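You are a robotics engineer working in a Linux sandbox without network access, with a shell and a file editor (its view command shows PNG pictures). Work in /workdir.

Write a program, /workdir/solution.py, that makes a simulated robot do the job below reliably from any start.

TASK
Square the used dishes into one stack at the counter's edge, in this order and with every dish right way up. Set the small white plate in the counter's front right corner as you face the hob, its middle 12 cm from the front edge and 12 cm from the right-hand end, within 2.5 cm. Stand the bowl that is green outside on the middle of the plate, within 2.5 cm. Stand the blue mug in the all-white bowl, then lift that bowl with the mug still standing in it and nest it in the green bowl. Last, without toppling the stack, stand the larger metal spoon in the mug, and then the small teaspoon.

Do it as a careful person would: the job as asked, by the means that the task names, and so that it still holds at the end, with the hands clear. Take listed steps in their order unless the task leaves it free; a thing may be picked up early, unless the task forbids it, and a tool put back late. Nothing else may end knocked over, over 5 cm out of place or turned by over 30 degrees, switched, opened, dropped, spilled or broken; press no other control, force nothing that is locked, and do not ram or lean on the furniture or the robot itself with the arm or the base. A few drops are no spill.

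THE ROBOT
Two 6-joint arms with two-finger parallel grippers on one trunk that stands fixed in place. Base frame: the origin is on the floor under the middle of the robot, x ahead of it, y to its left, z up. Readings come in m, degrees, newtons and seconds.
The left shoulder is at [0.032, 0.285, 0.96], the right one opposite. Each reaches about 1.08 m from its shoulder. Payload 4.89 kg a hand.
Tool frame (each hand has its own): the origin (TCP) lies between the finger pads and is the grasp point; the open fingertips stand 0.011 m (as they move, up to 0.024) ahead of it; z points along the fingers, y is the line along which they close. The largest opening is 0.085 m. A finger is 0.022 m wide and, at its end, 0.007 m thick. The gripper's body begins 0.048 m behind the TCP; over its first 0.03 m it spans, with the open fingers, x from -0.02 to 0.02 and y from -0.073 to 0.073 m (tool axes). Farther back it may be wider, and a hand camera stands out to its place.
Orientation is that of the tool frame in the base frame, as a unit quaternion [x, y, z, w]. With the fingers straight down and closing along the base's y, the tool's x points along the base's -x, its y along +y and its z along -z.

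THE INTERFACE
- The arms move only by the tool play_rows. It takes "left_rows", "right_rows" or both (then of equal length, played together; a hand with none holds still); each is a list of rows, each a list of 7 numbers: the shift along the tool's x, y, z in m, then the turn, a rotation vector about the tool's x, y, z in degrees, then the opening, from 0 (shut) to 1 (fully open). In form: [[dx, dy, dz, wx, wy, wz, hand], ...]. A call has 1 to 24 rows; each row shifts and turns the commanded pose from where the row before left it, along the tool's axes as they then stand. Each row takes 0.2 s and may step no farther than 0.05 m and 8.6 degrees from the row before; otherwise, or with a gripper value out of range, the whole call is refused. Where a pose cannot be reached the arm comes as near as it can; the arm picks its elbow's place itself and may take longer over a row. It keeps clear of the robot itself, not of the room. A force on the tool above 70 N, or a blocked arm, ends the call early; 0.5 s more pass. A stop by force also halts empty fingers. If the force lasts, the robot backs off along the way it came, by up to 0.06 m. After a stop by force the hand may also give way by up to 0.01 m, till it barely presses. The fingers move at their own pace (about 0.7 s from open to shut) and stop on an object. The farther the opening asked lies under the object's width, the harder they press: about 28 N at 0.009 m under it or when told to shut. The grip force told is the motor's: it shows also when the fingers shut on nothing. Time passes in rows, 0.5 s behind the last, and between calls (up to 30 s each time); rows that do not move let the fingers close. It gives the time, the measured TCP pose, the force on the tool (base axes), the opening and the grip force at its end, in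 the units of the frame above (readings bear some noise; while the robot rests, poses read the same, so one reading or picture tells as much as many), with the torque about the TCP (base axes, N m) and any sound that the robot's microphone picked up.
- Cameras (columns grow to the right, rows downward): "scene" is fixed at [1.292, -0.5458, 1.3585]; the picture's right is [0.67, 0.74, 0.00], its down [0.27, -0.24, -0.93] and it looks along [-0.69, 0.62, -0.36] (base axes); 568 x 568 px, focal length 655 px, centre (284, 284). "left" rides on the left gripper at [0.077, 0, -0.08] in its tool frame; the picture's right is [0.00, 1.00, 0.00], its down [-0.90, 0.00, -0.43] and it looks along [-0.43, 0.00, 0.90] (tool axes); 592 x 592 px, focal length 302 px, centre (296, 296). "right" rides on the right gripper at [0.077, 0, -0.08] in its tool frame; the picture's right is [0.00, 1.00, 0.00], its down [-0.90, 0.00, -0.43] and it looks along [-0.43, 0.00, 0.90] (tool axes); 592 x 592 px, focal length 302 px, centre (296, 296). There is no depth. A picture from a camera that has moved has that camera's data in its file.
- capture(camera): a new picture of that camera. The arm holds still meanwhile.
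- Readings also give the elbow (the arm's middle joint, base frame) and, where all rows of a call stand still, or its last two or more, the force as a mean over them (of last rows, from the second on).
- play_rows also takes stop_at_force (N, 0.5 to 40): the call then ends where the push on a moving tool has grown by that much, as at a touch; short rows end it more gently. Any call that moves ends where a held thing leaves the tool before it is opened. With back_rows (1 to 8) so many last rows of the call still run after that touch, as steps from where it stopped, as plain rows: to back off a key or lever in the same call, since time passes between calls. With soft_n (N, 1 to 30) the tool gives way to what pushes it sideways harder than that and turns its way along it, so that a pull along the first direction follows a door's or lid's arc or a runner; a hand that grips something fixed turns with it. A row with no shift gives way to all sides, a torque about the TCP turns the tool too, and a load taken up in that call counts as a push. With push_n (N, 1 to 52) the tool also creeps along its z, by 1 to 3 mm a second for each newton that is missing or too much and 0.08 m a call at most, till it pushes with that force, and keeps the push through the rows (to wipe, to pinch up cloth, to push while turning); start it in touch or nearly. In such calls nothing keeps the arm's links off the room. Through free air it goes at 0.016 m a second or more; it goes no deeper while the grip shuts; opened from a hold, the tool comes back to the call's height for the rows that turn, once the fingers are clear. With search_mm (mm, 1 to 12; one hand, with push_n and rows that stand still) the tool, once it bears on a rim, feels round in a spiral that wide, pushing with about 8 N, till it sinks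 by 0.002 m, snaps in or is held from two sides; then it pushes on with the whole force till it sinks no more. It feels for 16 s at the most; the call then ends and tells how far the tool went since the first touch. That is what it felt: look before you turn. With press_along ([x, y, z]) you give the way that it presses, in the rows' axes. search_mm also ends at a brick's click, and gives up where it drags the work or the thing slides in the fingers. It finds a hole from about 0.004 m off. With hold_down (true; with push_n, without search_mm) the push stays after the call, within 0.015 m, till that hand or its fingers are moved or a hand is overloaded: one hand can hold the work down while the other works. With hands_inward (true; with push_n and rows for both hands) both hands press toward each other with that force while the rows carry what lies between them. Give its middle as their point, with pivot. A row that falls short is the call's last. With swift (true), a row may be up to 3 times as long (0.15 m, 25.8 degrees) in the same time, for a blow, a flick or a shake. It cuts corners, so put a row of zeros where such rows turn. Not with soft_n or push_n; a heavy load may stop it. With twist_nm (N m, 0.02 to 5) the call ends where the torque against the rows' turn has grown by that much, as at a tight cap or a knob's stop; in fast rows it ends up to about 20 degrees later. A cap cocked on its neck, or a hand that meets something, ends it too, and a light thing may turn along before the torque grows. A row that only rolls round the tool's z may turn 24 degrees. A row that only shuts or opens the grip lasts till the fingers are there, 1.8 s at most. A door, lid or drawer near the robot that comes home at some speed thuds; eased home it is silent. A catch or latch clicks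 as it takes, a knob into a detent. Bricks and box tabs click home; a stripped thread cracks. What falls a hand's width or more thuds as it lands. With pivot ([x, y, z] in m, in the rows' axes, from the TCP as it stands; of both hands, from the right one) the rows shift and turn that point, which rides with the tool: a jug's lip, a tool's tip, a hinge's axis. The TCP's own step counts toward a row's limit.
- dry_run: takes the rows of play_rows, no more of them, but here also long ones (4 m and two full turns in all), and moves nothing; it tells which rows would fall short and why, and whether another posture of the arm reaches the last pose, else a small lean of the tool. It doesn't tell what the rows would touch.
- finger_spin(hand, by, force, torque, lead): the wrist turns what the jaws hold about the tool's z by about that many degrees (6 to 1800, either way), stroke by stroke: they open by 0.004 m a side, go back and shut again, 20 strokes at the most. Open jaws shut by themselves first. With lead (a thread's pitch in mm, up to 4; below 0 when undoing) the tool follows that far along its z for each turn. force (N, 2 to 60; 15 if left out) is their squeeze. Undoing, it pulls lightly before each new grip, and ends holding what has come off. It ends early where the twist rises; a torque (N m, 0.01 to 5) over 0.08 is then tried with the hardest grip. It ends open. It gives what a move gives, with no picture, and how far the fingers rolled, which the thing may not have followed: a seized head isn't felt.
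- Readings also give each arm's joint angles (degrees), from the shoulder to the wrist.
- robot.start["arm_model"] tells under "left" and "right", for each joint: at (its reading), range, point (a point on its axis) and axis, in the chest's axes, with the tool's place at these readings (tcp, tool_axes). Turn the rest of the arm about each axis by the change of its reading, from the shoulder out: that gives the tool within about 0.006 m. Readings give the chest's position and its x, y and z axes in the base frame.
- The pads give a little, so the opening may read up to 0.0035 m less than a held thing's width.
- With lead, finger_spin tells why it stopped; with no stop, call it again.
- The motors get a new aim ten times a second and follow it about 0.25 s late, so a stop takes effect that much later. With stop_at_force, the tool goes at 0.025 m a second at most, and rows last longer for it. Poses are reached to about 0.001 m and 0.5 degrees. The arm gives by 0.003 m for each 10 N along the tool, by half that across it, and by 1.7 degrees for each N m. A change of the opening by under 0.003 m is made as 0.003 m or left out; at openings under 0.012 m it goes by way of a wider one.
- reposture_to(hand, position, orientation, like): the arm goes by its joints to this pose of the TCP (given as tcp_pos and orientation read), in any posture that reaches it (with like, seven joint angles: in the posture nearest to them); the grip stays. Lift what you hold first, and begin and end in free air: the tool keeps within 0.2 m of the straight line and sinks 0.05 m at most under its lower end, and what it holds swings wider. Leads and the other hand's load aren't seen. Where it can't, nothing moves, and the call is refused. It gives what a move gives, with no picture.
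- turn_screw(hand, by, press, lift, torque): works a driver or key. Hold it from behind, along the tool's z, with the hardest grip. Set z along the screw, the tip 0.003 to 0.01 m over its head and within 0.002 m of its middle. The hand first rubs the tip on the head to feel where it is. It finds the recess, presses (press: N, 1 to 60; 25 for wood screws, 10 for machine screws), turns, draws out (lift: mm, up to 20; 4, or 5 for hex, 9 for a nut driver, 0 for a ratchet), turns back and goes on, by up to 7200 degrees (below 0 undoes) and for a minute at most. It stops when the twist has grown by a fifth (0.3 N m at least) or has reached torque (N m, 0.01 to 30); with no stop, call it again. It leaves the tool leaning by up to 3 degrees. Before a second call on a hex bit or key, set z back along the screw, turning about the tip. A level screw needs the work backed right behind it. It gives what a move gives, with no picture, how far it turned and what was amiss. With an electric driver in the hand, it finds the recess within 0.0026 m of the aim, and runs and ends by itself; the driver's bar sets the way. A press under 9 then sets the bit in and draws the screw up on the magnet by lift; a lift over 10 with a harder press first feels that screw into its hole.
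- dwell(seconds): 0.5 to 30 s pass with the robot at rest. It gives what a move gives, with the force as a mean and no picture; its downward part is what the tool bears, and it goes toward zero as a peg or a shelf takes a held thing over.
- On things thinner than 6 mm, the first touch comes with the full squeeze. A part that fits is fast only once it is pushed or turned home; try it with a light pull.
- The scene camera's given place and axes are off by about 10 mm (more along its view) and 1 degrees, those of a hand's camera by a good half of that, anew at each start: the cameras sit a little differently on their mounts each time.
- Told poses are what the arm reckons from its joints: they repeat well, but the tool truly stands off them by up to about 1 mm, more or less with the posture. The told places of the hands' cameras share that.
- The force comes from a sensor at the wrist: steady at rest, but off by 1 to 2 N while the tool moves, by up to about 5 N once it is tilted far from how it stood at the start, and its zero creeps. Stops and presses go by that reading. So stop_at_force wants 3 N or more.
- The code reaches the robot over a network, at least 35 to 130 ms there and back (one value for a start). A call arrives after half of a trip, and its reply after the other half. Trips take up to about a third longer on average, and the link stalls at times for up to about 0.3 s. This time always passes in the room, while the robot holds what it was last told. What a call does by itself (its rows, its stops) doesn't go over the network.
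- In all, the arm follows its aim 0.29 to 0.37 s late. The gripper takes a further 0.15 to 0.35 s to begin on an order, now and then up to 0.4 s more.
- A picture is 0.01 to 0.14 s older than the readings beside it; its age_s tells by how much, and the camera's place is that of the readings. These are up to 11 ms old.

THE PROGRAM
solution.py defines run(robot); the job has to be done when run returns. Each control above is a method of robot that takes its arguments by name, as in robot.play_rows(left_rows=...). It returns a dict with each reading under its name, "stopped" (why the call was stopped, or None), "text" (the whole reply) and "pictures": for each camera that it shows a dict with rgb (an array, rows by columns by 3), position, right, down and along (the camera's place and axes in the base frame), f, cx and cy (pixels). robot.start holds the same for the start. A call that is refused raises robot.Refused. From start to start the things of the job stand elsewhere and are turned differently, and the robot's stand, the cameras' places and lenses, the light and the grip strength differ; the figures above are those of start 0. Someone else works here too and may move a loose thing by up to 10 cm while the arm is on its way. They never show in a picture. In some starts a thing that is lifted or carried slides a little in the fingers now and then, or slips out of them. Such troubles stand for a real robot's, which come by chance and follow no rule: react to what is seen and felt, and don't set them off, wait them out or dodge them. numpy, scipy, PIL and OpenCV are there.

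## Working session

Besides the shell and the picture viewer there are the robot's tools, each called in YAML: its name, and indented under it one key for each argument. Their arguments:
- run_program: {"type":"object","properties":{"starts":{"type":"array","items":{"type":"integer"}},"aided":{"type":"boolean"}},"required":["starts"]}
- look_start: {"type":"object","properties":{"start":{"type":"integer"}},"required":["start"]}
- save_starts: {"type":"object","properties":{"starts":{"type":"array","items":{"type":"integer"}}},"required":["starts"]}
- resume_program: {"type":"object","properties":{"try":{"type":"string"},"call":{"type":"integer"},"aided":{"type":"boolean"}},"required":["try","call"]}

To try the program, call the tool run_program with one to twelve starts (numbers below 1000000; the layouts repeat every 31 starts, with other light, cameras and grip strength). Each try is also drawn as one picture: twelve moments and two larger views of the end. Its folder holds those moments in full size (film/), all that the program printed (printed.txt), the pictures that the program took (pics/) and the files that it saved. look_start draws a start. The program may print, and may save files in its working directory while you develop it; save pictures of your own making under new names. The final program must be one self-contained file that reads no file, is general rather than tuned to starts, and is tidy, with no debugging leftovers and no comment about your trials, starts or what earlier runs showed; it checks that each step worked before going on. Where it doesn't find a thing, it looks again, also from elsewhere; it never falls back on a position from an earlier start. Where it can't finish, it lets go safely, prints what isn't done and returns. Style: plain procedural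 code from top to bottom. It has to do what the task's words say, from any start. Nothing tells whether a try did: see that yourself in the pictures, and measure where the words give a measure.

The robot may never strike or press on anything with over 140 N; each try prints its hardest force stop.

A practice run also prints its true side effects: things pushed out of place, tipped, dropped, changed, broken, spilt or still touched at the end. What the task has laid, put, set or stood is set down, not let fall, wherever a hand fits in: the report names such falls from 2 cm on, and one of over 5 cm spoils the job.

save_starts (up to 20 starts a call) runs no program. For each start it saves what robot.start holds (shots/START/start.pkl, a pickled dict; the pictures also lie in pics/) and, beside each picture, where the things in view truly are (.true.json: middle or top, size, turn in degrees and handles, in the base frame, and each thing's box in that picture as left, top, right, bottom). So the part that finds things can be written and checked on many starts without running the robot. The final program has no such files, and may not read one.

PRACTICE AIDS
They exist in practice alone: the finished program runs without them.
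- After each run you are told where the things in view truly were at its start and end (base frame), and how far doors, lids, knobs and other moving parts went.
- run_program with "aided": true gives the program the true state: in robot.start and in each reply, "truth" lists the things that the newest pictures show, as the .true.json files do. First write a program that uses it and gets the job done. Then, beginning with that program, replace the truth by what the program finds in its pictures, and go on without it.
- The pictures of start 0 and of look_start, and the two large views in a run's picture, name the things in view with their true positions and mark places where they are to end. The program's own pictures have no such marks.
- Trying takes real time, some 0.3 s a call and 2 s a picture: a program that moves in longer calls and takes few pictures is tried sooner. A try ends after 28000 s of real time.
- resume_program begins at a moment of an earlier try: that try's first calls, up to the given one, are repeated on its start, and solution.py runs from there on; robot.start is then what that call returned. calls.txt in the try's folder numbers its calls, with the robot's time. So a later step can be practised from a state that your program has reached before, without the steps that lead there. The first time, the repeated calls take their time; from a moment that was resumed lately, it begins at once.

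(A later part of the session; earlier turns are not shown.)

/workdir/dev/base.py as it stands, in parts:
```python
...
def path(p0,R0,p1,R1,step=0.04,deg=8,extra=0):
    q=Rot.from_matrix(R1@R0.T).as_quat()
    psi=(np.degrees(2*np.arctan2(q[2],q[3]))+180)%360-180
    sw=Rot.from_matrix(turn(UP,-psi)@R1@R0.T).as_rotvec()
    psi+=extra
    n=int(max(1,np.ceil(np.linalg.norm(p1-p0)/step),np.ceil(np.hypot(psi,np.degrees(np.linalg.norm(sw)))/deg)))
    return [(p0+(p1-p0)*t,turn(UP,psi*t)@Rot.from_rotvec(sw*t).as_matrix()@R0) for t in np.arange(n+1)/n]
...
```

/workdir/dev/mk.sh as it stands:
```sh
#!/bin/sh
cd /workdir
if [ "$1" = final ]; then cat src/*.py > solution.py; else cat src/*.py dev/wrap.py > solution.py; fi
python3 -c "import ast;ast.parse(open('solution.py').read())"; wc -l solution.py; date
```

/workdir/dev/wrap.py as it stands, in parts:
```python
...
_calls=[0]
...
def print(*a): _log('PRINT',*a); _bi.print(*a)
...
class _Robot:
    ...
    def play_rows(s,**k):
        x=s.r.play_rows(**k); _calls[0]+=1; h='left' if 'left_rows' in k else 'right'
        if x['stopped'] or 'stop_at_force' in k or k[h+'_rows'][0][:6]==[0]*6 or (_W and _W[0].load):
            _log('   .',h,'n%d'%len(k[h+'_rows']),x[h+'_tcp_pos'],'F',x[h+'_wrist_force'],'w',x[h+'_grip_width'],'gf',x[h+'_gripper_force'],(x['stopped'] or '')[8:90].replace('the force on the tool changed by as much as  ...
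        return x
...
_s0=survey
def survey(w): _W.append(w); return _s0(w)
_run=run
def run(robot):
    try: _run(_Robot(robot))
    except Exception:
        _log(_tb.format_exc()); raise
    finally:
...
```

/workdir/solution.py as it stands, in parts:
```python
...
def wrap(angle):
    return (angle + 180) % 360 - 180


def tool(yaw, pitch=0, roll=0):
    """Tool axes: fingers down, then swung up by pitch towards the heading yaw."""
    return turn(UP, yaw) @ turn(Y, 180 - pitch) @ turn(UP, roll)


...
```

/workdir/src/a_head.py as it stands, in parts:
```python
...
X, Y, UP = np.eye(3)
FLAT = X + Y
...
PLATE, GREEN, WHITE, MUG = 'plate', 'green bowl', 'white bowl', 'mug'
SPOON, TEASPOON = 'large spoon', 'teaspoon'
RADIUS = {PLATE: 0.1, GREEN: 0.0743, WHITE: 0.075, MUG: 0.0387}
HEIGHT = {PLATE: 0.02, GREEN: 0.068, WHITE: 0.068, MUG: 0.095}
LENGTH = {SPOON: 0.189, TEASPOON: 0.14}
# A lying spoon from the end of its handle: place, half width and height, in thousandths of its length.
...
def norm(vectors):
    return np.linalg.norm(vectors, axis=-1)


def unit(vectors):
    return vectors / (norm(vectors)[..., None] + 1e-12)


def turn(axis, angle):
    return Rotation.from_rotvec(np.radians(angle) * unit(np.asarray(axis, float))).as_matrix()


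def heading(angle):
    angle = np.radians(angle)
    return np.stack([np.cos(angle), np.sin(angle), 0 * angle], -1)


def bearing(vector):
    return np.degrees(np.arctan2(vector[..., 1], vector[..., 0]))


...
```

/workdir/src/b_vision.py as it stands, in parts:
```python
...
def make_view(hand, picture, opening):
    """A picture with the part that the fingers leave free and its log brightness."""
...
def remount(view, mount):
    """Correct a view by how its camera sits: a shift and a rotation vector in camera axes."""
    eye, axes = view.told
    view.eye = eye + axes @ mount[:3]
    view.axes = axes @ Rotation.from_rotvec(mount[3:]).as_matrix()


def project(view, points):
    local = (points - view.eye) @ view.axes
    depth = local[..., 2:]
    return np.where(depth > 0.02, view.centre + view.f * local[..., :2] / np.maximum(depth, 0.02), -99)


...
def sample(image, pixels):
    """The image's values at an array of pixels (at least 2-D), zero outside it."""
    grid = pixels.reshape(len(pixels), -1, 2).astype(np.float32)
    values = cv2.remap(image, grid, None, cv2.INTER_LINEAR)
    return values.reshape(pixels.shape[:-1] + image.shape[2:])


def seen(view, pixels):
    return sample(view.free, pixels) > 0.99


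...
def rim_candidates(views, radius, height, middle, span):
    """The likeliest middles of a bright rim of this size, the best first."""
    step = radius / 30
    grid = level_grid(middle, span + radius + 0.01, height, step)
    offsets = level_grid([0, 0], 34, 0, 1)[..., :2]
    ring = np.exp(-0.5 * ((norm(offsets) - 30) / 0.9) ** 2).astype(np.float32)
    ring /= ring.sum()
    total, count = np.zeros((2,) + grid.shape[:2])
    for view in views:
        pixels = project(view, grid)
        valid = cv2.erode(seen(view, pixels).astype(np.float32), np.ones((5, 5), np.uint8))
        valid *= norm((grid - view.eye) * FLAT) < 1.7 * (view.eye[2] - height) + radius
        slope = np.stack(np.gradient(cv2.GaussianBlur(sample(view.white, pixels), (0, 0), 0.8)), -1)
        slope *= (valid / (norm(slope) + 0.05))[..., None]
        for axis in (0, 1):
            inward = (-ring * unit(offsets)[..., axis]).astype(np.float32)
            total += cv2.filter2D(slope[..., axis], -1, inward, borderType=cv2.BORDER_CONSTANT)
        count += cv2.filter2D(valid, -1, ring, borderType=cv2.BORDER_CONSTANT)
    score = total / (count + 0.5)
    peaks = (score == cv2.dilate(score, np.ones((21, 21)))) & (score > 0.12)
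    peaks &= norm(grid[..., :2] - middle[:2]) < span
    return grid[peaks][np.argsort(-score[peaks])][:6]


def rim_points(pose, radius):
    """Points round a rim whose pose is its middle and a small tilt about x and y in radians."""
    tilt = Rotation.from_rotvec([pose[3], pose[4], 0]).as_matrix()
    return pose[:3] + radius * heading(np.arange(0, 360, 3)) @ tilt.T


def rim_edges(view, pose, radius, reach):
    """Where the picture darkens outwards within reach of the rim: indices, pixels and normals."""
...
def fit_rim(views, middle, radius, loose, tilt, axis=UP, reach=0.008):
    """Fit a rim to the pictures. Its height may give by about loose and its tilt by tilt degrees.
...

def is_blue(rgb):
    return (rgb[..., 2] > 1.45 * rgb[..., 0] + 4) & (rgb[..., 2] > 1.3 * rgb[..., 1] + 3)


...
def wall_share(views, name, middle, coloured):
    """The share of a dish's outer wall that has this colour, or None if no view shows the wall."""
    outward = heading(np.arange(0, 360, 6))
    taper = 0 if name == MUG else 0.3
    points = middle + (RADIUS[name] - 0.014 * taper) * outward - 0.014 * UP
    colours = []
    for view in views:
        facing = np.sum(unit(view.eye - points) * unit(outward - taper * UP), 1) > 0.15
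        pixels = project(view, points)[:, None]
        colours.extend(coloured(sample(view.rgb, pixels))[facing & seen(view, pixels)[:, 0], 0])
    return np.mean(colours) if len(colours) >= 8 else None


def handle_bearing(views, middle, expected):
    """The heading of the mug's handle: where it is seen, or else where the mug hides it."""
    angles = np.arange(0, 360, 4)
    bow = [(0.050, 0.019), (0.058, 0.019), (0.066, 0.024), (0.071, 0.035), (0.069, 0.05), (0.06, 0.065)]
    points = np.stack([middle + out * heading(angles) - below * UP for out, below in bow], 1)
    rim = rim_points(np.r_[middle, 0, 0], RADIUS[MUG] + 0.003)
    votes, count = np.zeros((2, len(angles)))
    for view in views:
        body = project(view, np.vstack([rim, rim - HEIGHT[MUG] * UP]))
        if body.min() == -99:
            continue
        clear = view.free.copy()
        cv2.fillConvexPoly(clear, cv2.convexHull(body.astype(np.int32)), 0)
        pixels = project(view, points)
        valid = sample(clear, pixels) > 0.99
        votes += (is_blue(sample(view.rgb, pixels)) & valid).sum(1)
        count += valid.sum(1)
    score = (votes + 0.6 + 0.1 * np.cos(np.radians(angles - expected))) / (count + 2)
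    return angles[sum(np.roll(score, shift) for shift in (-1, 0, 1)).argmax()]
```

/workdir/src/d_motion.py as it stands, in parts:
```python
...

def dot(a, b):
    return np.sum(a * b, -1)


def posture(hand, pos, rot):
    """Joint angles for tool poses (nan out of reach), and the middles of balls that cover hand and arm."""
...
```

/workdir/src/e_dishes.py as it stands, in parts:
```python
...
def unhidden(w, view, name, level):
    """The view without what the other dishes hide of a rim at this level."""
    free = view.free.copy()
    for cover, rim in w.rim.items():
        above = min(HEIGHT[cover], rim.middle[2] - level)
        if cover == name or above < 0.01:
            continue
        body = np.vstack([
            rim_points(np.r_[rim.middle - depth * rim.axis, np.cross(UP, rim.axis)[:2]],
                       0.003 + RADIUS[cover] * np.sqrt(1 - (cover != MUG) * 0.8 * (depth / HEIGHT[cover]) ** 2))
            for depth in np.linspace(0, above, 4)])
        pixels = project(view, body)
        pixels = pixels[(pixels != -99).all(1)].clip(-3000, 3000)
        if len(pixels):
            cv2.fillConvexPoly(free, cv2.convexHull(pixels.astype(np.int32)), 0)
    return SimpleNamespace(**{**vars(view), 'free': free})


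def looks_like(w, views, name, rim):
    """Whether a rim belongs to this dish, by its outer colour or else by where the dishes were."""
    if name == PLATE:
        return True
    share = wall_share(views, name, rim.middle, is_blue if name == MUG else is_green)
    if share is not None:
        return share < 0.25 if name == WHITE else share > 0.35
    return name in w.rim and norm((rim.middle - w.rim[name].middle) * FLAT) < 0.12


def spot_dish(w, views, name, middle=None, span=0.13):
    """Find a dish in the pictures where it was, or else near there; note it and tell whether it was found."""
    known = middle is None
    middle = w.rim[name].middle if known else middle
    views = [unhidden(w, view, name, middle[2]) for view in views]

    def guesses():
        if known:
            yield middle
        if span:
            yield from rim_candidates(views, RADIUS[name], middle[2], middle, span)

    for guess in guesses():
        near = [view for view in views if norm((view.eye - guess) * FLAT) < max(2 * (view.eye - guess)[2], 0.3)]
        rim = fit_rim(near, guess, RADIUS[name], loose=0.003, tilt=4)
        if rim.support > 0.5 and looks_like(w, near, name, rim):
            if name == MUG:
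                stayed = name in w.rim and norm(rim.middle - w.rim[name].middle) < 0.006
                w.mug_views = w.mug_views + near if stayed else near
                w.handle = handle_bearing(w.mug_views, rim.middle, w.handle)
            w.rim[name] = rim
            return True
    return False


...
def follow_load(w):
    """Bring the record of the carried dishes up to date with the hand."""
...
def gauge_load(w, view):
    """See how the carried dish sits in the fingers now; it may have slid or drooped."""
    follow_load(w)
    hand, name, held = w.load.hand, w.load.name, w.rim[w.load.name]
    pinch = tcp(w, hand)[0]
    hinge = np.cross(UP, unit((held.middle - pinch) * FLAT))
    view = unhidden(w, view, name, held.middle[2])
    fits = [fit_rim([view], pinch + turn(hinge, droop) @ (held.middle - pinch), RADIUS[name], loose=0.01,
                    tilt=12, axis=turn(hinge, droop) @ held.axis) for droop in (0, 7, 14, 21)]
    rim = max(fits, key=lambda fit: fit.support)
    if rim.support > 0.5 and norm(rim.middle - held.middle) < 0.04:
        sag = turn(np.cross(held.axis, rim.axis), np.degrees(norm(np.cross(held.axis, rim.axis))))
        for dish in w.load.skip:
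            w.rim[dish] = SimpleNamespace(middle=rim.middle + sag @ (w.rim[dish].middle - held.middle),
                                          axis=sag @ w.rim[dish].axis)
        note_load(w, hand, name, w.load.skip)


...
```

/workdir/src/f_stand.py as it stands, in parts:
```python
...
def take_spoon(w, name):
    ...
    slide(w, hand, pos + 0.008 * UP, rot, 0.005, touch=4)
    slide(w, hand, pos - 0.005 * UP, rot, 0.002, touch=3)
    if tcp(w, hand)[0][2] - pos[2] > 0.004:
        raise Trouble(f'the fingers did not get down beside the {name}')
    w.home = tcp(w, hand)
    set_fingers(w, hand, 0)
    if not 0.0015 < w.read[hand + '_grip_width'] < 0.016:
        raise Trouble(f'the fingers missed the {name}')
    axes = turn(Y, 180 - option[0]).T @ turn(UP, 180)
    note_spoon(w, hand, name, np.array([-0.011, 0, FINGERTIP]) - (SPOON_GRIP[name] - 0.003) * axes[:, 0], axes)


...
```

```bash
cd /workdir; cat dev/load.py; cat > dev/rv.py <<'E'
"""usage: helper to load captures of a run"""
import glob,pickle,sys,os,cv2,numpy as np
from types import SimpleNamespace
src=''.join(open(f).read() for f in sorted(glob.glob('/workdir/src/*.py')))
exec(src)
np.set_printoptions(precision=1,suppress=True,linewidth=200)
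NAMES={PLATE:'side plate',GREEN:'scrap bowl',WHITE:'cereal bowl',MUG:'mug',SPOON:'spoon',TEASPOON:'teaspoon'}
_c={}
def recs(run):
    if run not in _c:
        d=glob.glob(f'/workdir/runs/{run}*')[0]
        R=pickle.load(open(d+'/rec.pkl','rb'))
        fs=sorted(f for f in glob.glob(d+'/pics/*.png') if not os.path.basename(f).startswith('000_'))
        for r,f in zip(R,fs): r['file']=f
        _c[run]={r['call']:r for r in R}
    return _c[run]
def cap(run,call):
    r=recs(run)[call]
    pic=dict(r['pic']); pic['rgb']=cv2.imread(r['file'])[...,::-1]
    w=SimpleNamespace(**pickle.loads(pickle.dumps(r['w']))); w.read=r['read']; w.mug_views=[]
    v=make_view(r['hand'],pic,r['read'][r['hand']+'_grip_width']); remount(v,w.mounts[r['hand']]); v.raw=pic['rgb']
    return w,v,r['truth']
def canvas(v,mask=True):
    im=np.ascontiguousarray(v.raw[...,::-1]).copy()
    if mask: im[v.free<0.5]=(im[v.free<0.5]*0.6+np.array([60,0,60])).astype(np.uint8)
    return im
def dots(im,px,col=(0,0,255),r=1):
    for p in px.reshape(-1,2):
        if np.all(np.abs(p)<3000): cv2.circle(im,(int(round(p[0])),int(round(p[1]))),r,col,-1)
def draw_rim(im,v,rim,name,col=(0,0,255)):
    dots(im,project(v,rim_points(np.r_[rim.middle,np.cross(UP,rim.axis)[:2]],RADIUS[name])),col)
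def save(ims,out='/workdir/v/a.jpg',cols=2,size=592):
    ims=[cv2.resize(i,(size,size),interpolation=cv2.INTER_AREA) for i in ims]
    while len(ims)%cols: ims.append(np.zeros_like(ims[0]))
    cv2.imwrite(out,np.vstack([np.hstack(ims[i:i+cols]) for i in range(0,len(ims),cols)]))
E
cat > dev/s1.py <<'E'
exec(open('/workdir/dev/rv.py').read())
ims=[]
for call in (75,77,83,68):
    w,v,T=cap('015',call)
    name=WHITE if call!=68 else MUG
    if call==68: follow_load(w)
    u=unhidden(w,v,name,w.rim[name].middle[2])
    im=canvas(u)
    rim=fit_rim([u],w.rim[name].middle,RADIUS[name],0.003,4)
    draw_rim(im,v,rim,name); print(rim)
    e=rim_edges(u,np.r_[rim.middle,np.cross(UP,rim.axis)[:2]],RADIUS[name],0.002); dots(im,e[1],(0,255,0)); print(len(e[0]),e[3])
    ims.append(im)
save(ims)
E
python3 dev/s1.py
```

```text
import pickle,glob,numpy as np,sys,time,os
np.set_printoptions(precision=1,suppress=True,linewidth=200)
for f in sorted(glob.glob('/workdir/src/*.py')): exec(compile(open(f).read(),f,'exec'))
def survey_data(k):
    D=pickle.load(open(f'/workdir/runs/013_start{k}/data.pkl','rb'))
    s=pickle.load(open(f'/workdir/shots/{k}/start.pkl','rb'))
    T={}
    for d in D: T.update({t['name']:t for t in d['truth']})
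    V=[make_view(d['hand'],d['pic'],0.085) for d in D]
    V0=[make_view(h,s['pictures'][h],0.085) for h in HANDS]
    return V0,V,T
NAMES={PLATE:'side plate',GREEN:'scrap bowl',WHITE:'cereal bowl',MUG:'mug'}
def true_rim(T,n):
    t=T[NAMES[n]]; c=np.array(t['centre'])
    if n==MUG: c=c-0.019*heading(t['yaw'])
    c[2]=t['foot_top_z'][1]; return c
STARTS=[5,6,7,8,9,11,14,15,17,18]
namespace(middle=array([0.6, 0.2, 1. ]), axis=array([-0.1, -0. ,  1. ]), support=np.float64(0.9054054054054054))
74 74
namespace(middle=array([0.6, 0.2, 1. ]), axis=array([-0.1, -0.1,  1. ]), support=np.float64(0.44285714285714284))
59 67
namespace(middle=array([0.6, 0.2, 1. ]), axis=array([-0. , -0.1,  1. ]), support=np.float64(0.37142857142857144))
62 65
namespace(middle=array([0.6, 0.2, 1.1]), axis=array([0., 0., 1.]), support=np.float64(0.4714285714285714))
37 37
```

View /workdir/v/a.jpg

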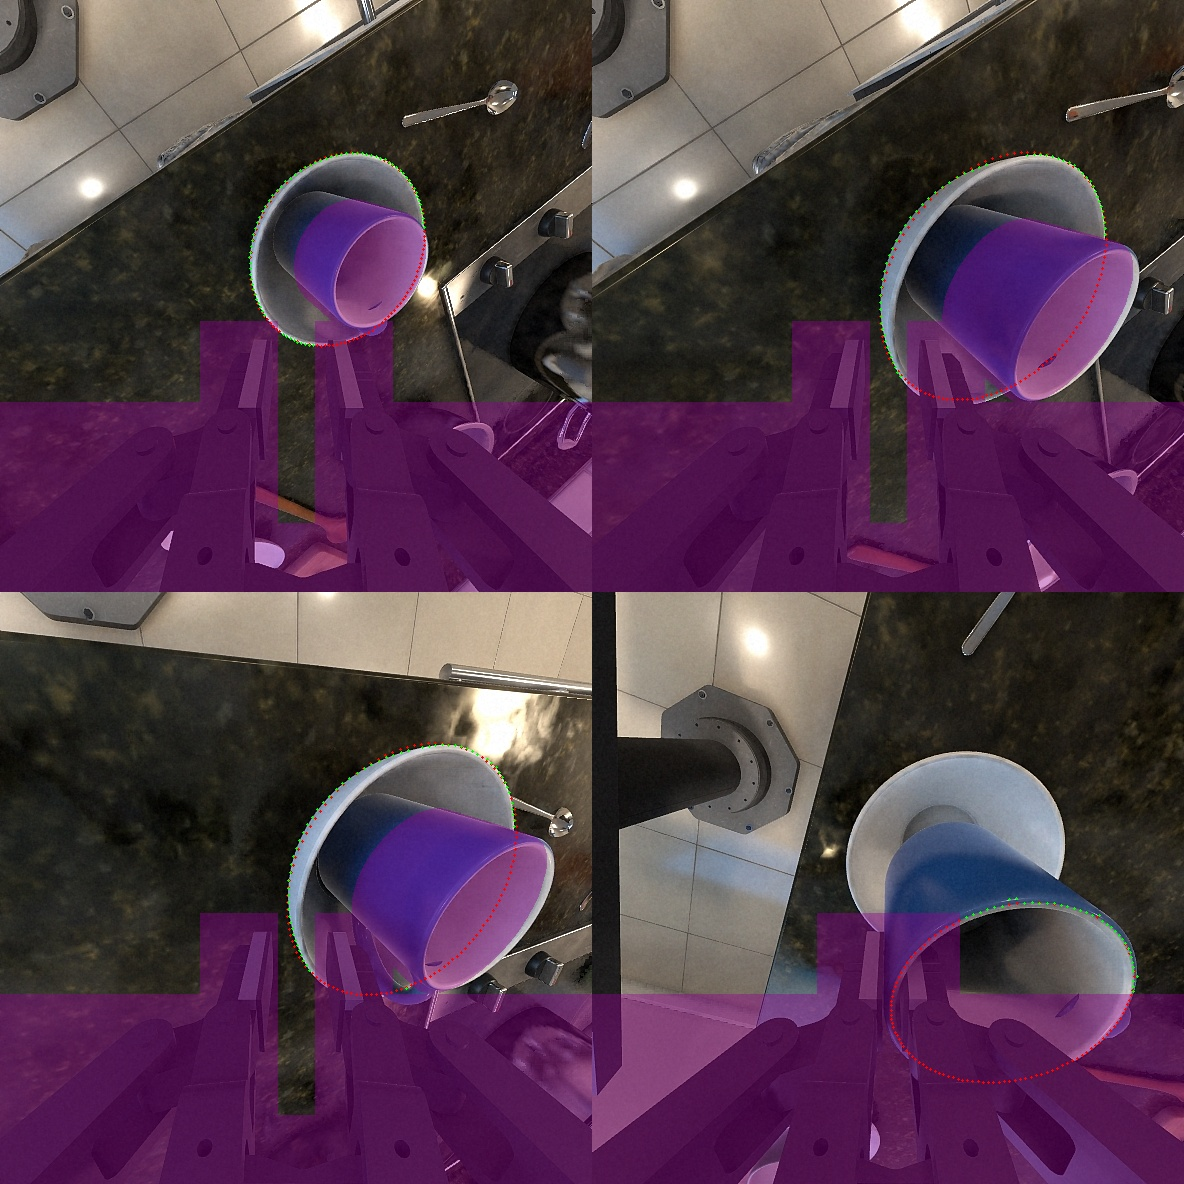

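```bash
cd /workdir; cat > dev/s2.py <<'E'
exec(open('/workdir/dev/rv.py').read())
R=recs('015')
# profile of the white bowl: for each depth, the largest radius whose ring stays inside the bright region in all views
mid=np.array([0.565,0.2,0.978])
out={}
for call in (25,30,32,34,45,77,83,89,95):
    w,v,T=cap('015',call)
    e=v.eye-mid; az=bearing(e); 
    el=np.degrees(np.arctan2(e[2],norm(e*FLAT)))
    res=[]
    for d in np.arange(0,0.061,0.005):
        best=[]
        # tangent azimuth on the wall: try both sides, radial scan, take the innermost edge radius over azimuth
        rs=np.arange(0.02,0.085,0.00025)
        est=[]
        for a in np.arange(az-100,az+100,4):
            pts=mid+rs[:,None]*heading(a)-d*UP
            px=project(v,pts)[None]
            g=np.exp(sample(v.white,px)[0]); ok=seen(v,px)[0]
            dr=g[:-4]-g[4:]
            k=dr.argmax()
            if ok[k:k+8].all() and dr[k]>8 and g[k+4:k+30].mean()<45: est.append(rs[k+2])
        res.append(np.percentile(est,5)*1000 if len(est)>5 else np.nan)
    print(call,'el %.0f dist %.2f'%(el,norm(e)),np.array(res))
E
python3 dev/s2.py
```

```text
25 el 8 dist 0.45 [nan nan nan nan nan nan nan nan nan nan nan nan nan]
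30 el 8 dist 0.45 [nan nan nan nan nan nan nan nan nan nan nan nan nan]
32 el 7 dist 0.51 [nan nan nan nan nan nan nan nan nan nan nan nan nan]
34 el -1 dist 0.50 [nan nan nan nan nan nan nan nan nan nan nan nan nan]
45 el 71 dist 0.20 [75.  76.  76.3 76.8 77.  77.5 77.8 78.1 78.5 78.8 79.  79.5 79.8]
77 el 37 dist 0.18 [72.3 73.5 72.7 71.7 70.3 68.5 66.3 63.8 61.  58.3 55.5 52.8 49.8]
83 el 37 dist 0.18 [75.3 74.6 73.5 72.5 71.  69.  66.8 64.  61.3 58.5 55.8 53.  50.3]
89 el 37 dist 0.18 [75.3 74.4 73.5 72.5 71.  69.  66.8 64.  61.  58.5 55.5 52.8 50.1]
95 el 38 dist 0.18 [75.1 74.3 73.4 72.3 70.8 68.8 66.5 64.  61.  58.3 55.8 53.  50.3]
```

```bash
cd /workdir; python3 - <<'E'
p='src/b_vision.py'; s=open(p).read()
a=s.index("def rim_points(pose, radius):"); b=s.index("def is_blue(rgb):")
s=s[:a]+'''def wall_radius(name, depth):
    """A dish's outer radius at a depth below its rim."""
    return RADIUS[name] - (name in (GREEN, WHITE)) * (BOWL_TAPER * depth + BOWL_CURVE * depth ** 2)


def ring(name, depth=0.0, margin=0.0):
    """Points round a dish at a depth (one, or one for each point), from the middle of its rim."""
    depth = np.reshape(depth, (-1, 1))
    return (wall_radius(name, depth) + margin) * heading(np.arange(0, 360, 3)) - depth * UP


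def placed(points, pose):
    """Points of a dish whose pose is the middle of its rim and a small tilt about x and y in radians."""
    return pose[:3] + Rotation.from_rotvec([pose[3], pose[4], 0]).apply(points)


def white_outline(view, name, pose):
    """Where the white of a dish ends as a camera sees it: at the rim, or on the white bowl's outer wall."""
    if name != WHITE:
        return ring(name)
    eye = Rotation.from_rotvec([-pose[3], -pose[4], 0]).apply(view.eye - pose[:3])
    beyond = np.maximum(unit(ring(name)) @ eye - RADIUS[name] - BOWL_TAPER * eye[2], 0)
    return ring(name, np.clip(np.sqrt(eye[2] ** 2 + beyond / BOWL_CURVE) - eye[2], 0, 0.045))


def rim_edges(view, name, pose, reach):
    """Where the picture darkens outwards within reach of the outline: its points, their pixels and normals."""
    outline = white_outline(view, name, pose)
    pixels = project(view, placed(outline, pose))
    along = unit(np.roll(pixels, -1, 0) - np.roll(pixels, 1, 0))
    normals = along[:, ::-1] * [1, -1]
    normals *= np.sign(np.sum(normals * (pixels - pixels.mean(0))))
    width = np.maximum(2.0, reach * view.f / norm(placed(outline, pose) - view.eye))
    offsets = np.linspace(-1, 1, 41) * width[:, None]
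    line = pixels[:, None] + offsets[..., None] * normals[:, None]
    inner, outer = (sample(view.white, line + shift * normals[:, None]) for shift in (-0.8, 0.8))
    drop = np.exp(inner) - np.exp(outer)
    index, peak = np.arange(len(pixels)), drop.argmax(1)
    visible = seen(view, line[:, ::10]).all(1) & seen(view, line[:, -1:] + 2 * normals[:, None])[:, 0]
    good = visible & (peak > 0) & (peak < 40) & ((inner - outer)[index, peak] > 0.035)
    return outline[good], line[index, peak][good], normals[good], visible.sum()


def fit_rim(views, name, middle, loose, tilt, axis=UP, least=70):
    """Fit a dish's rim to the pictures. Its height may give by about loose and its tilt by tilt degrees.

    Returns its middle, its axis and the share of its outline in view (of least points in 120, if fewer
    are in view) that the pictures bear out.
    """
    start = np.r_[middle, np.cross(UP, axis)[:2]]
    stiffness = 2 / np.array([1, 1, loose, np.radians(tilt), np.radians(tilt)])

    def misfit(pose):
        return np.concatenate([dot(project(view, placed(points, pose)) - pixels, normals)
                               for view, (points, pixels, normals, _) in zip(views, edges) if len(points)])

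    def cost(pose, scale):
        off = misfit(pose) / scale
        return np.r_[np.sign(off) * np.sqrt(np.log1p(off ** 2)), (pose - start) * stiffness]

    pose = start
    for reach, scale in ((0.008, 4.0), (0.004, 2.0), (0.002, 1.0)):
        edges = [rim_edges(view, name, pose, reach) for view in views]
        if sum(len(edge[0]) for edge in edges) < 20:
            return SimpleNamespace(middle=np.array(middle), axis=UP, support=0.0)
        pose = least_squares(cost, pose, args=(scale,), x_scale=[1, 1, 1, 10, 10], max_nfev=20).x
    support = np.sum(np.abs(misfit(pose)) < 1.2) / max(least, sum(edge[3] for edge in edges))
    return SimpleNamespace(middle=pose[:3], axis=placed(UP, pose) - pose[:3], support=support)


'''+s[b:]
s=s.replace('''    outward = heading(np.arange(0, 360, 6))
    taper = 0 if name == MUG else 0.3
    points = middle + (RADIUS[name] - 0.014 * taper) * outward - 0.014 * UP
    colours = []
    for view in views:
        facing = np.sum(unit(view.eye - points) * unit(outward - taper * UP), 1) > 0.15
''','''    points = middle + ring(name, 0.014)
    normals = unit(np.cross(np.cross(UP, ring(name)), ring(name, 0.012) - ring(name, 0.016)))
    colours = []
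    for view in views:
        facing = dot(unit(view.eye - points), normals) > 0.15
''')
s=s.replace("    rim = rim_points(np.r_[middle, 0, 0], RADIUS[MUG] + 0.003)\n","    rim = middle + ring(MUG, margin=0.003)\n")
s=s.replace("""    ring = np.exp(-0.5 * ((norm(offsets) - 30) / 0.9) ** 2).astype(np.float32)
    ring /= ring.sum()""","""    band = np.exp(-0.5 * ((norm(offsets) - 30) / 0.9) ** 2).astype(np.float32)
    band /= band.sum()""").replace("(-ring * unit(offsets)","(-band * unit(offsets)").replace("valid, -1, ring,","valid, -1, band,")
open(p,'w').write(s)

p='src/a_head.py'; s=open(p).read()
s=s.replace("LENGTH = {SPOON","BOWL_TAPER, BOWL_CURVE = 0.12, 5.5\nLENGTH = {SPOON")
s=s.replace("def unit(vectors):","def dot(a, b):\n    return np.sum(a * b, -1)\n\n\ndef unit(vectors):")
open(p,'w').write(s)
p='src/d_motion.py'; s=open(p).read()
s=s.replace("def dot(a, b):\n    return np.sum(a * b, -1)\n\n\n","")
open(p,'w').write(s)
p='src/e_dishes.py'; s=open(p).read()
s=s.replace("""        body = np.vstack([
            rim_points(np.r_[rim.middle - depth * rim.axis, np.cross(UP, rim.axis)[:2]],
                       0.003 + RADIUS[cover] * np.sqrt(1 - (cover != MUG) * 0.8 * (depth / HEIGHT[cover]) ** 2))
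            for depth in np.linspace(0, above, 4)])
        pixels = project(view, body)
""","""        body = np.vstack([ring(cover, depth, 0.003) for depth in np.linspace(0, above, 4)])
        pixels = project(view, placed(body, np.r_[rim.middle, np.cross(UP, rim.axis)[:2]]))
""")
s=s.replace("rim = fit_rim(near, guess, RADIUS[name], loose=0.003, tilt=4)","rim = fit_rim(near, name, guess, loose=0.003, tilt=4, least=50 if guess is middle else 70)")
s=s.replace("""    fits = [fit_rim([view], pinch + turn(hinge, droop) @ (held.middle - pinch), RADIUS[name], loose=0.01,
                    tilt=12, axis=turn(hinge, droop) @ held.axis) for droop in (0, 7, 14, 21)]""","""    fits = [fit_rim([view], name, pinch + turn(hinge, droop) @ (held.middle - pinch), loose=0.01, tilt=12,
                    axis=turn(hinge, droop) @ held.axis, least=40) for droop in (0, 7, 14, 21)]""")
s=s.replace("""    if name == PLATE:
        middle[2] = w.top + HEIGHT[PLATE]
""","""    if abs(middle[2] - w.top - HEIGHT[name]) < 0.005:
        middle[2] = w.top + HEIGHT[name]
""")
open(p,'w').write(s)
p='dev/rv.py'; s=open(p).read()
s=s.replace("dots(im,project(v,rim_points(np.r_[rim.middle,np.cross(UP,rim.axis)[:2]],RADIUS[name])),col)","P=np.r_[rim.middle,np.cross(UP,rim.axis)[:2]]; dots(im,project(v,placed(white_outline(v,name,P),P)),col)")
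open(p,'w').write(s)
E
grep -n "rim_points" src/*.py
cat > dev/s1.py <<'E'
exec(open('/workdir/dev/rv.py').read())
for call in (75,77,79,81,83,89,95,101):
    w,v,T=cap('015',call)
    name=WHITE
    u=unhidden(w,v,name,w.rim[name].middle[2])
    rim=fit_rim([u],name,np.array([0.566,0.199,0.9786]),0.003,4,least=50)
    print(call,rim.middle*1000-[565,200,978],rim.axis*57,rim.support)
w,v,T=cap('015',60)
print(wall_share([v],MUG,w.rim[MUG].middle,is_blue), unit(np.cross(np.cross(UP, ring(GREEN)), ring(GREEN, 0.012) - ring(GREEN, 0.016)))[0])
E
python3 dev/s1.py
```

```text
75 [ 1.  -0.6 -2. ] [-0.5 -0.4 57. ] 1.0
77 [ 0.8 -0.9 -0.5] [-1.5  0.6 57. ] 1.0
79 [ 1.2 -0.6 -1.8] [-0.7 -0.7 57. ] 0.975
81 [ 0.7  0.1 -1.7] [-0.8 -0.3 57. ] 1.0
83 [ 0.3 -0.3 -0.5] [-1.8 -0.3 57. ] 0.967741935483871
89 [ 0.2 -0.4  0.1] [-1.8 -0.3 57. ] 0.8709677419354839
95 [ 0.4 -0.3  0. ] [-1.7 -0.1 57. ] 0.8548387096774194
101 [ 0.4 -0.3  0.4] [-1.5 -0.2 57. ] 0.9838709677419355
1.0 [ 1.   0.  -0.3]
```

```bash
cd /workdir; sh dev/mk.sh; tail -1 runs/015_start0/log.txt
```

```text
1365 solution.py
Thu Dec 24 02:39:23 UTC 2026
[266] real time 782
```

run_program:
  starts: [0,3]
  aided: true

```text
start 0: the program ran to its end; ended at 380 s after 183 calls; force stops 0; side effects: none; picture: runs/016_start0/film.png
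truly, at the start (base frame, m): side plate middle [0.532, -0.024, 0.92], turned -172.0 degrees; counter front strip top [0.585, 0.7, 0.91], turned -90.0 degrees; scrap bowl middle [0.75, 0.151, 0.944], turned 101.0 degrees; mug middle [0.886, -0.247, 0.957], turned -3.0 degrees; cereal bowl middle [0.565, 0.2, 0.944], turned -90.0 degrees; spoon middle [0.618, 0.637, 0.919], turned 148.0 degrees; teaspoon middle [0.546, 0.396, 0.917], turned 72.0 degrees
truly, at the end (base frame, m): side plate middle [0.575, -0.279, 0.92], turned -172.0 degrees; counter front strip top [0.585, 0.7, 0.91], turned -90.0 degrees; scrap bowl middle [0.577, -0.277, 0.95], turned 100.0 degrees; mug middle [0.59, -0.279, 1.001], turned -5.0 degrees; cereal bowl middle [0.577, -0.276, 0.975], turned -90.0 degrees; spoon middle [0.619, 0.636, 0.919], turned 146.0 degrees; teaspoon middle [0.546, 0.396, 0.917], turned 72.0 degrees
truly, parts that move: oven temperature dial turns from 0 (shut) to 260 (open) degrees: 0 at the start, 0 to 0 on the way, 0 at the end; front right knob turns from 0 (shut) to 240 (open) degrees: 0 at the start, 0 to 0 on the way, 0 at the end; back right knob turns from 0 (shut) to 240 (open) degrees: 0 at the start, 0 to 0 on the way, 0 at the end; warming knob turns from 0 (shut) to 240 (open) degrees: 0 at the start, 0 to 0 on the way, 0 at the end; top utensil unit drawer slides from 0 (shut) to 475 (open) mm: 0 at the start, 0 to 0 on the way, 0 at the end; store cupboard door turns from 0 (shut) to 108 (open) degrees: 0 at the start, 0 to 0 on the way, 0 at the end; second utensil unit drawer slides from 0 (shut) to 475 (open) mm: 0 at the start, 0 to 0 on the way, 0 at the end; back left knob turns from 0 (shut) to 240 (open) degrees: 0 at the start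, 0 to 0 on the way, 0 at the end
Trying again: the mug is out of reach.
Trying again: the mug is out of reach.
Trying again: the mug is out of reach.
Trying again: the mug is out of reach.
Trying again: the mug is out of reach.
Trying again: the mug is out of reach.
Not done: the large spoon in the mug; the teaspoon in the mug.

start 3: the program ran to its end; ended at 378 s after 186 calls; force stops 0; side effects: none; picture: runs/016_start3/film.png
truly, at the start (base frame, m): side plate middle [0.517, -0.024, 0.92], turned 78.0 degrees; counter front strip top [0.535, 0.75, 0.91], turned -90.0 degrees; scrap bowl middle [0.7, 0.19, 0.944], turned -90.0 degrees; mug middle [0.781, -0.189, 0.957], turned -14.0 degrees; cereal bowl middle [0.46, 0.214, 0.944], turned 80.0 degrees; spoon middle [0.476, 0.505, 0.919], turned 176.0 degrees; teaspoon middle [0.567, 0.394, 0.917], turned -36.0 degrees; front right knob middle [0.71, 0.45, 0.93], turned to 0.0 degrees (shut 0.0, open 240.0)
truly, at the end (base frame, m): side plate middle [0.521, -0.225, 0.92], turned 79.0 degrees; counter front strip top [0.535, 0.75, 0.91], turned -90.0 degrees; scrap bowl middle [0.522, -0.224, 0.95], turned -90.0 degrees; mug middle [0.535, -0.227, 1.001], turned -18.0 degrees; cereal bowl middle [0.523, -0.224, 0.975], turned 80.0 degrees; spoon middle [0.475, 0.5, 0.919], turned 174.0 degrees; teaspoon middle [0.567, 0.394, 0.917], turned -36.0 degrees; front right knob middle [0.71, 0.45, 0.93], turned to 0.0 degrees (shut 0.0, open 240.0)
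truly, parts that move: front right knob turns from 0 (shut) to 240 (open) degrees: 0 at the start, 0 to 0 on the way, 0 at the end; oven temperature dial turns from 0 (shut) to 260 (open) degrees: 0 at the start, 0 to 0 on the way, 0 at the end; back right knob turns from 0 (shut) to 240 (open) degrees: 0 at the start, 0 to 0 on the way, 0 at the end; warming knob turns from 0 (shut) to 240 (open) degrees: 0 at the start, 0 to 0 on the way, 0 at the end; top utensil unit drawer slides from 0 (shut) to 475 (open) mm: 0 at the start, 0 to 0 on the way, 0 at the end; second utensil unit drawer slides from 0 (shut) to 475 (open) mm: 0 at the start, 0 to 0 on the way, 0 at the end
Trying again: the mug is out of reach.
Trying again: the mug is out of reach.
Trying again: the mug is out of reach.
Trying again: the mug is out of reach.
Trying again: the mug is out of reach.
Trying again: the mug is out of reach.
Not done: the large spoon in the mug; the teaspoon in the mug.
```

```bash
cd /workdir; grep -v "^\[[0-9]*\] spot\b.*xxxx" runs/016_start0/log.txt | cut -c1-170 | sed -n '/PLAN white/,$p' | head -90
```

```text
[68] PLAN white bowl right az -90 z [ 0.   4.1 -9.1] spin 0
[70] spot white bowl True sup [1.0] [565.7 199.8 975.7] tilt 0.8 err[ 0.7 -0.2 -2.3] T(yaw -90 tilt 0) 
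[71]    . right n15 [0.5659, 0.1066, 1.0203] F [-0.2, 1.6, 0.5] w 0.0219 gf 0.0 
[72] spot white bowl True sup [0.94] [565.9 200.3 976.1] tilt 1.0 err[ 0.9  0.3 -1.9] T(yaw -90 tilt 0) 
[73]    . right n9 [0.5653, 0.1271, 0.9834] F [-0.2, 0.5, 0.9] w 0.0219 gf 0.0 
[74]    . right n3 [0.5653, 0.1266, 0.9822] F [0.0, 0.8, -1.4] w 0.0065 gf 27.0 
[75]    . right n7 [0.5661, 0.1266, 1.0081] F [-0.2, 0.7, -6.2] w 0.0065 gf 28.1 
[75] route right zmax 1.079 zmed 1.044 n 36
[76]    . right n24 [0.5898, -0.3136, 1.0775] F [-0.1, 1.1, -5.8] w 0.0065 gf 28.0 
[77]    . right n3 [0.5758, -0.3525, 1.0781] F [-0.4, 1.4, -6.3] w 0.0065 gf 27.7 
[78] gauge white bowl sup [0.92, 0.55, 0.0, 0.0] [-1.2 68.6 36.1] tilt 2.2 err[ 0.4  0.9 -1.6] T(yaw -91 tilt 1)
[78] spot green bowl True sup [0.88] [ 578.1 -275.1  981.5] tilt 0.6 err[ 1.1  1.9 -2.5] T(yaw 100 tilt 0) 
[79]    . right n19 [0.5768, -0.352, 1.0133] F [-0.4, 0.9, -5.1] w 0.0065 gf 27.5 in row 19 (right hand): TOUCH; the
[80]    . right n3 [0.5768, -0.352, 1.0133] F [-0.3, 1.0, 0.1] w 0.0219 gf 0.1 
[83] spot mug True sup [0.97] [ 572.  -280.2 1046. ] tilt 6.0 err[ 0.9 -2.9 -2.5] T(yaw -5 tilt 6) handle 336
[83] spot white bowl True sup [0.95] [ 577.9 -275.8 1006.8] tilt 0.6 err[ 0.9  0.2 -2.2] T(yaw -90 tilt 0) 
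[85] spot mug True sup [1.0] [ 571.7 -281.2 1045.7] tilt 2.9 err[ 0.6 -3.8 -2.8] T(yaw -5 tilt 6) handle 0
[88] spoon large spoon True score 0.47 [567.1 688.3 910.3] yaw -46 [ 14.7 -16.7] T(yaw 148 tilt 0)
[90] spoon large spoon True score 0.67 [696.9 585.9 910.3] yaw 148 [-1.  -0.7] T(yaw 148 tilt 0)
[90] PLAN large spoon ('left', (35, 0))
[92] spoon large spoon True score 0.69 [698.9 587.  910.3] yaw 148 [ 0.4 -0.4] T(yaw 148 tilt 0)
[94] spoon large spoon True score 0.56 [697.3 587.6 910.3] yaw 148 [-0.9  0.5] T(yaw 148 tilt 0)
[95]    . left n4 [0.6402, 0.6235, 0.9438] F [-0.3, -0.8, 0.8] w 0.0251 gf 0.1 
[96]    . left n7 [0.6405, 0.6231, 0.936] F [-0.1, -0.4, 1.4] w 0.0251 gf 0.3 in row 7 (left hand): TOUCH; the c
[97]    . left n3 [0.6406, 0.623, 0.9363] F [0.0, -0.9, 1.2] w 0.0092 gf 28.0 
[98]    . left n7 [0.6403, 0.623, 0.961] F [0.5, -0.8, -0.8] w 0.0092 gf 27.4 
[98] PRINT Trying again: the mug is out of reach.
[98] route left zmax 1.037 zmed 1.001 n 4
[99]    . left n10 [0.6405, 0.6231, 0.9659] F [-0.3, -0.9, 0.0] w 0.0092 gf 27.9 
[100]    . left n10 [0.6404, 0.6234, 0.9366] F [-0.5, 0.0, 0.5] w 0.0092 gf 27.5 
[101]    . left n3 [0.6405, 0.6234, 0.9366] F [-0.1, -0.2, 0.6] w 0.0189 gf 0.1 
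[104] spoon large spoon True score 0.75 [697.6 586.7 910.3] yaw 148 [-0.4 -0. ] T(yaw 148 tilt 0)
[106] spoon large spoon True score 0.72 [696.8 585.6 910.3] yaw 148 [-0.9 -0.7] T(yaw 148 tilt 0)
[106] PLAN large spoon ('left', (35, 0))
[108] spoon large spoon True score 0.71 [697.5 587.9 910.3] yaw 148 [-0.7  0.9] T(yaw 148 tilt 0)
[110] spoon large spoon True score 0.56 [697.1 587.1 910.3] yaw 148 [-1.   0.3] T(yaw 148 tilt 0)
[111]    . left n4 [0.6397, 0.6232, 0.9436] F [0.0, -0.5, 0.6] w 0.0251 gf 0.1 
[112]    . left n7 [0.64, 0.6227, 0.9359] F [0.0, -0.1, 1.3] w 0.0251 gf 0.0 in row 7 (left hand): TOUCH; the c
[113]    . left n3 [0.6401, 0.6226, 0.9363] F [0.1, -0.3, 1.2] w 0.0092 gf 27.6 
[114]    . left n7 [0.64, 0.6227, 0.9609] F [0.0, -0.2, -1.3] w 0.0092 gf 27.3 
[114] PRINT Trying again: the mug is out of reach.
[114] route left zmax 1.037 zmed 1.001 n 4
[115]    . left n10 [0.6402, 0.6228, 0.966] F [0.0, -0.5, 0.2] w 0.0092 gf 27.9 
[116]    . left n11 [0.6403, 0.6227, 0.9364] F [-0.1, -0.7, 1.1] w 0.0092 gf 27.6 
[117]    . left n3 [0.6406, 0.6229, 0.9362] F [0.5, 0.5, 3.0] w 0.0184 gf 0.0 
[120] spoon large spoon True score 0.74 [697.1 585.9 910.3] yaw 148 [-0.8  0.2] T(yaw 148 tilt 0)
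[122] spoon large spoon True score 0.73 [696.5 585.7 910.3] yaw 148 [-1.3  0.2] T(yaw 148 tilt 0)
[122] PLAN large spoon ('left', (35, 0))
[124] spoon large spoon True score 0.71 [697.2 587.  910.3] yaw 148 [-0.9  1.2] T(yaw 148 tilt 0)
[126] spoon large spoon True score 0.63 [697.  586.4 910.3] yaw 148 [-1.   0.8] T(yaw 148 tilt 0)
[127]    . left n4 [0.6398, 0.6229, 0.9438] F [-0.2, -0.6, 0.2] w 0.0257 gf 0.0 
[128]    . left n7 [0.6396, 0.6218, 0.936] F [0.1, -0.6, 0.8] w 0.0257 gf 0.1 in row 7 (left hand): TOUCH; the c
[129]    . left n3 [0.6396, 0.6216, 0.9364] F [-0.1, -1.1, 1.8] w 0.0092 gf 27.6 
[130]    . left n7 [0.6399, 0.6214, 0.9612] F [0.4, -0.5, -1.0] w 0.0092 gf 27.6 
[130] PRINT Trying again: the mug is out of reach.
[130] route left zmax 1.037 zmed 1.002 n 4
[131]    . left n10 [0.6393, 0.6224, 0.9663] F [0.3, -0.7, -0.1] w 0.0092 gf 27.7 
[132]    . left n11 [0.6401, 0.6219, 0.9365] F [-0.5, -0.7, 1.9] w 0.0092 gf 27.5 
[133]    . left n3 [0.6403, 0.6221, 0.9363] F [0.4, 0.3, 3.3] w 0.0184 gf 0.1 
[136] spoon large spoon True score 0.75 [696.4 584.7 910.3] yaw 147 [-0.9  0.2] T(yaw 147 tilt 0)
[138] spoon large spoon True score 0.69 [695.2 584.5 910.3] yaw 147 [-1.9  0.2] T(yaw 147 tilt 0)
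[138] PLAN large spoon ('left', (35, 0))
[140] spoon large spoon True score 0.71 [696.8 585.4 910.3] yaw 147 [-0.7  0.4] T(yaw 147 tilt 0)
[142] spoon large spoon True score 0.64 [695.9 585.1 910.3] yaw 147 [-1.5  0.4] T(yaw 147 tilt 0)
[143]    . left n4 [0.6399, 0.6221, 0.944] F [-0.2, -0.7, 0.6] w 0.0259 gf 0.0 
[144]    . left n7 [0.6396, 0.6214, 0.9359] F [-0.5, -0.2, 0.8] w 0.0259 gf 0.0 in row 7 (left hand): TOUCH; the c
[145]    . left n3 [0.6397, 0.6213, 0.9364] F [-0.4, -0.9, 1.7] w 0.0092 gf 28.1 
[146]    . left n7 [0.6395, 0.6212, 0.9605] F [-0.4, 0.0, -0.8] w 0.0092 gf 27.8 
[146] PRINT Trying again: the mug is out of reach.
[146] route left zmax 1.037 zmed 1.002 n 4
[147]    . left n10 [0.6397, 0.6217, 0.9662] F [-0.1, -0.8, 0.5] w 0.0092 gf 28.0 
[148]    . left n11 [0.6402, 0.6214, 0.9367] F [-0.1, -1.1, 0.4] w 0.0092 gf 28.3 
[149]    . left n3 [0.6401, 0.6215, 0.9368] F [0.2, -0.5, 0.3] w 0.0189 gf 0.0 
[152] spoon large spoon True score 0.75 [696.6 583.5 910.3] yaw 147 [-0.3 -0.6] T(yaw 147 tilt 0)
[154] spoon large spoon True score 0.71 [695.6 583.4 910.3] yaw 146 [-1.2 -0.4] T(yaw 147 tilt 0)
[154] PLAN large spoon ('left', (35, 0))
[156] spoon large spoon True score 0.71 [696.4 583.9 910.3] yaw 146 [-0.4  0. ] T(yaw 147 tilt 0)
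[158] spoon large spoon True score 0.64 [695.9 584.1 910.3] yaw 147 [-1.   0.1] T(yaw 147 tilt 0)
[159]    . left n4 [0.6394, 0.6207, 0.9439] F [0.0, -0.6, 0.9] w 0.0251 gf 0.1 
[160]    . left n7 [0.6401, 0.6212, 0.9359] F [-0.2, -1.1, 1.7] w 0.0251 gf 0.1 in row 7 (left hand): TOUCH; the c
[161]    . left n3 [0.6402, 0.6211, 0.9362] F [-0.3, -0.7, 2.0] w 0.0092 gf 27.5 
[162]    . left n7 [0.6396, 0.6211, 0.9607] F [-0.2, -0.4, -1.0] w 0.0092 gf 27.9 
[162] PRINT Trying again: the mug is out of reach.
[162] route left zmax 1.037 zmed 1.001 n 4
[163]    . left n10 [0.64, 0.6212, 0.9663] F [0.0, -0.9, -0.2] w 0.0092 gf 28.1 
[164]    . left n11 [0.6401, 0.6213, 0.9365] F [-0.2, -0.5, 2.0] w 0.0092 gf 27.6 
[165]    . left n3 [0.6403, 0.6212, 0.9364] F [0.6, -0.9, 3.1] w 0.0184 gf 0.1 
[168] spoon large spoon True score 0.75 [695.9 583.3 910.3] yaw 146 [-0.6  0. ] T(yaw 146 tilt 0)
[170] spoon large spoon True score 0.70 [695.3 582.4 910.3] yaw 146 [-0.9 -0.6] T(yaw 146 tilt 0)
[170] PLAN large spoon ('left', (35, 0))
```

```bash
cd /workdir; python3 - <<'E'
p='src/f_stand.py'; s=open(p).read()
s=s.replace("    axes = turn(Y, 180 - option[0]).T @ turn(UP, 180)\n","    axes = tool(180, -option[0]).T\n")
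open(p,'w').write(s)
p='dev/wrap.py'; s=open(p).read()
s=s.replace("def survey(w): _W.append(w); return _s0(w)","""def survey(w):
    _W.append(w)
    if '_RESUME' not in globals(): return _s0(w)
    import base64
    vars(w).update(_pk.loads(base64.b64decode(_RESUME))); _calls[0]=_RCALL
    w.read=w.robot.r.play_rows(left_rows=[[0]*6+[w.opening['left']]]); _calls[0]+=1""")
open(p,'w').write(s)
E
cat > dev/res.py <<'E'
"""append the state at a capture of a run to solution.py"""
import sys,base64
exec(open('/workdir/dev/rv.py').read())
r=recs(sys.argv[1])[int(sys.argv[2])]
w=dict(r['w']); w['mug_lookout']=None
open('/workdir/solution.py','a').write(f"\n_RESUME={base64.b64encode(pickle.dumps(w))!r}\n_RCALL={sys.argv[2]}\n")
print({k:v for k,v in w.items() if k in('busy','load','opening','unsure','standing')})
E
sed -n 80,86p runs/016_start0/calls.txt; sh dev/mk.sh; python3 dev/res.py 016_start0 85
```

```text
80 177.8 s play_rows
81 180.0 s play_rows
82 181.9 s play_rows
83 182.0 s capture
84 184.8 s play_rows
85 184.9 s capture
86 188.3 s play_rows
1370 solution.py
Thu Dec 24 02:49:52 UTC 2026
{'opening': {'left': 1.0, 'right': 1.0}, 'busy': 'right', 'load': None, 'unsure': set(), 'standing': {}}
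```

resume_program:
  try: "016_start0"
  call: 85
  aided: true

```text
start 0: the program ran to its end; ended at 314 s after 55 calls; force stops 0; side effects: none; picture: runs/017_start0/film.png
truly, at the start (base frame, m): side plate middle [0.532, -0.024, 0.92], turned -172.0 degrees; counter front strip top [0.585, 0.7, 0.91], turned -90.0 degrees; scrap bowl middle [0.75, 0.151, 0.944], turned 101.0 degrees; mug middle [0.886, -0.247, 0.957], turned -3.0 degrees; cereal bowl middle [0.565, 0.2, 0.944], turned -90.0 degrees; spoon middle [0.618, 0.637, 0.919], turned 148.0 degrees; teaspoon middle [0.546, 0.396, 0.917], turned 72.0 degrees
truly, at the end (base frame, m): side plate middle [0.575, -0.279, 0.92], turned -172.0 degrees; counter front strip top [0.585, 0.7, 0.91], turned -90.0 degrees; scrap bowl middle [0.577, -0.277, 0.95], turned 100.0 degrees; mug middle [0.591, -0.28, 1.001], turned -6.0 degrees; cereal bowl middle [0.578, -0.276, 0.975], turned -90.0 degrees; spoon middle [0.553, -0.307, 1.035], turned 36.0 degrees; teaspoon middle [0.575, -0.288, 1.016], turned 116.0 degrees
truly, parts that move: oven temperature dial turns from 0 (shut) to 260 (open) degrees: 0 at the start, 0 to 0 on the way, 0 at the end; front right knob turns from 0 (shut) to 240 (open) degrees: 0 at the start, 0 to 0 on the way, 0 at the end; back right knob turns from 0 (shut) to 240 (open) degrees: 0 at the start, 0 to 0 on the way, 0 at the end; top utensil unit drawer slides from 0 (shut) to 475 (open) mm: 0 at the start, 0 to 0 on the way, 0 at the end; warming knob turns from 0 (shut) to 240 (open) degrees: 0 at the start, 0 to 0 on the way, 0 at the end; store cupboard door turns from 0 (shut) to 108 (open) degrees: 0 at the start, 0 to 0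 on the way, 0 at the end; second utensil unit drawer slides from 0 (shut) to 475 (open) mm: 0 at the start, 0 to 0 on the way, 0 at the end; back left knob turns from 0 (shut) to 240 (open) degrees: 0 at the start, 0 to 0 on the way, 0 at the end
The stack stands in the corner with both spoons in the mug.
```

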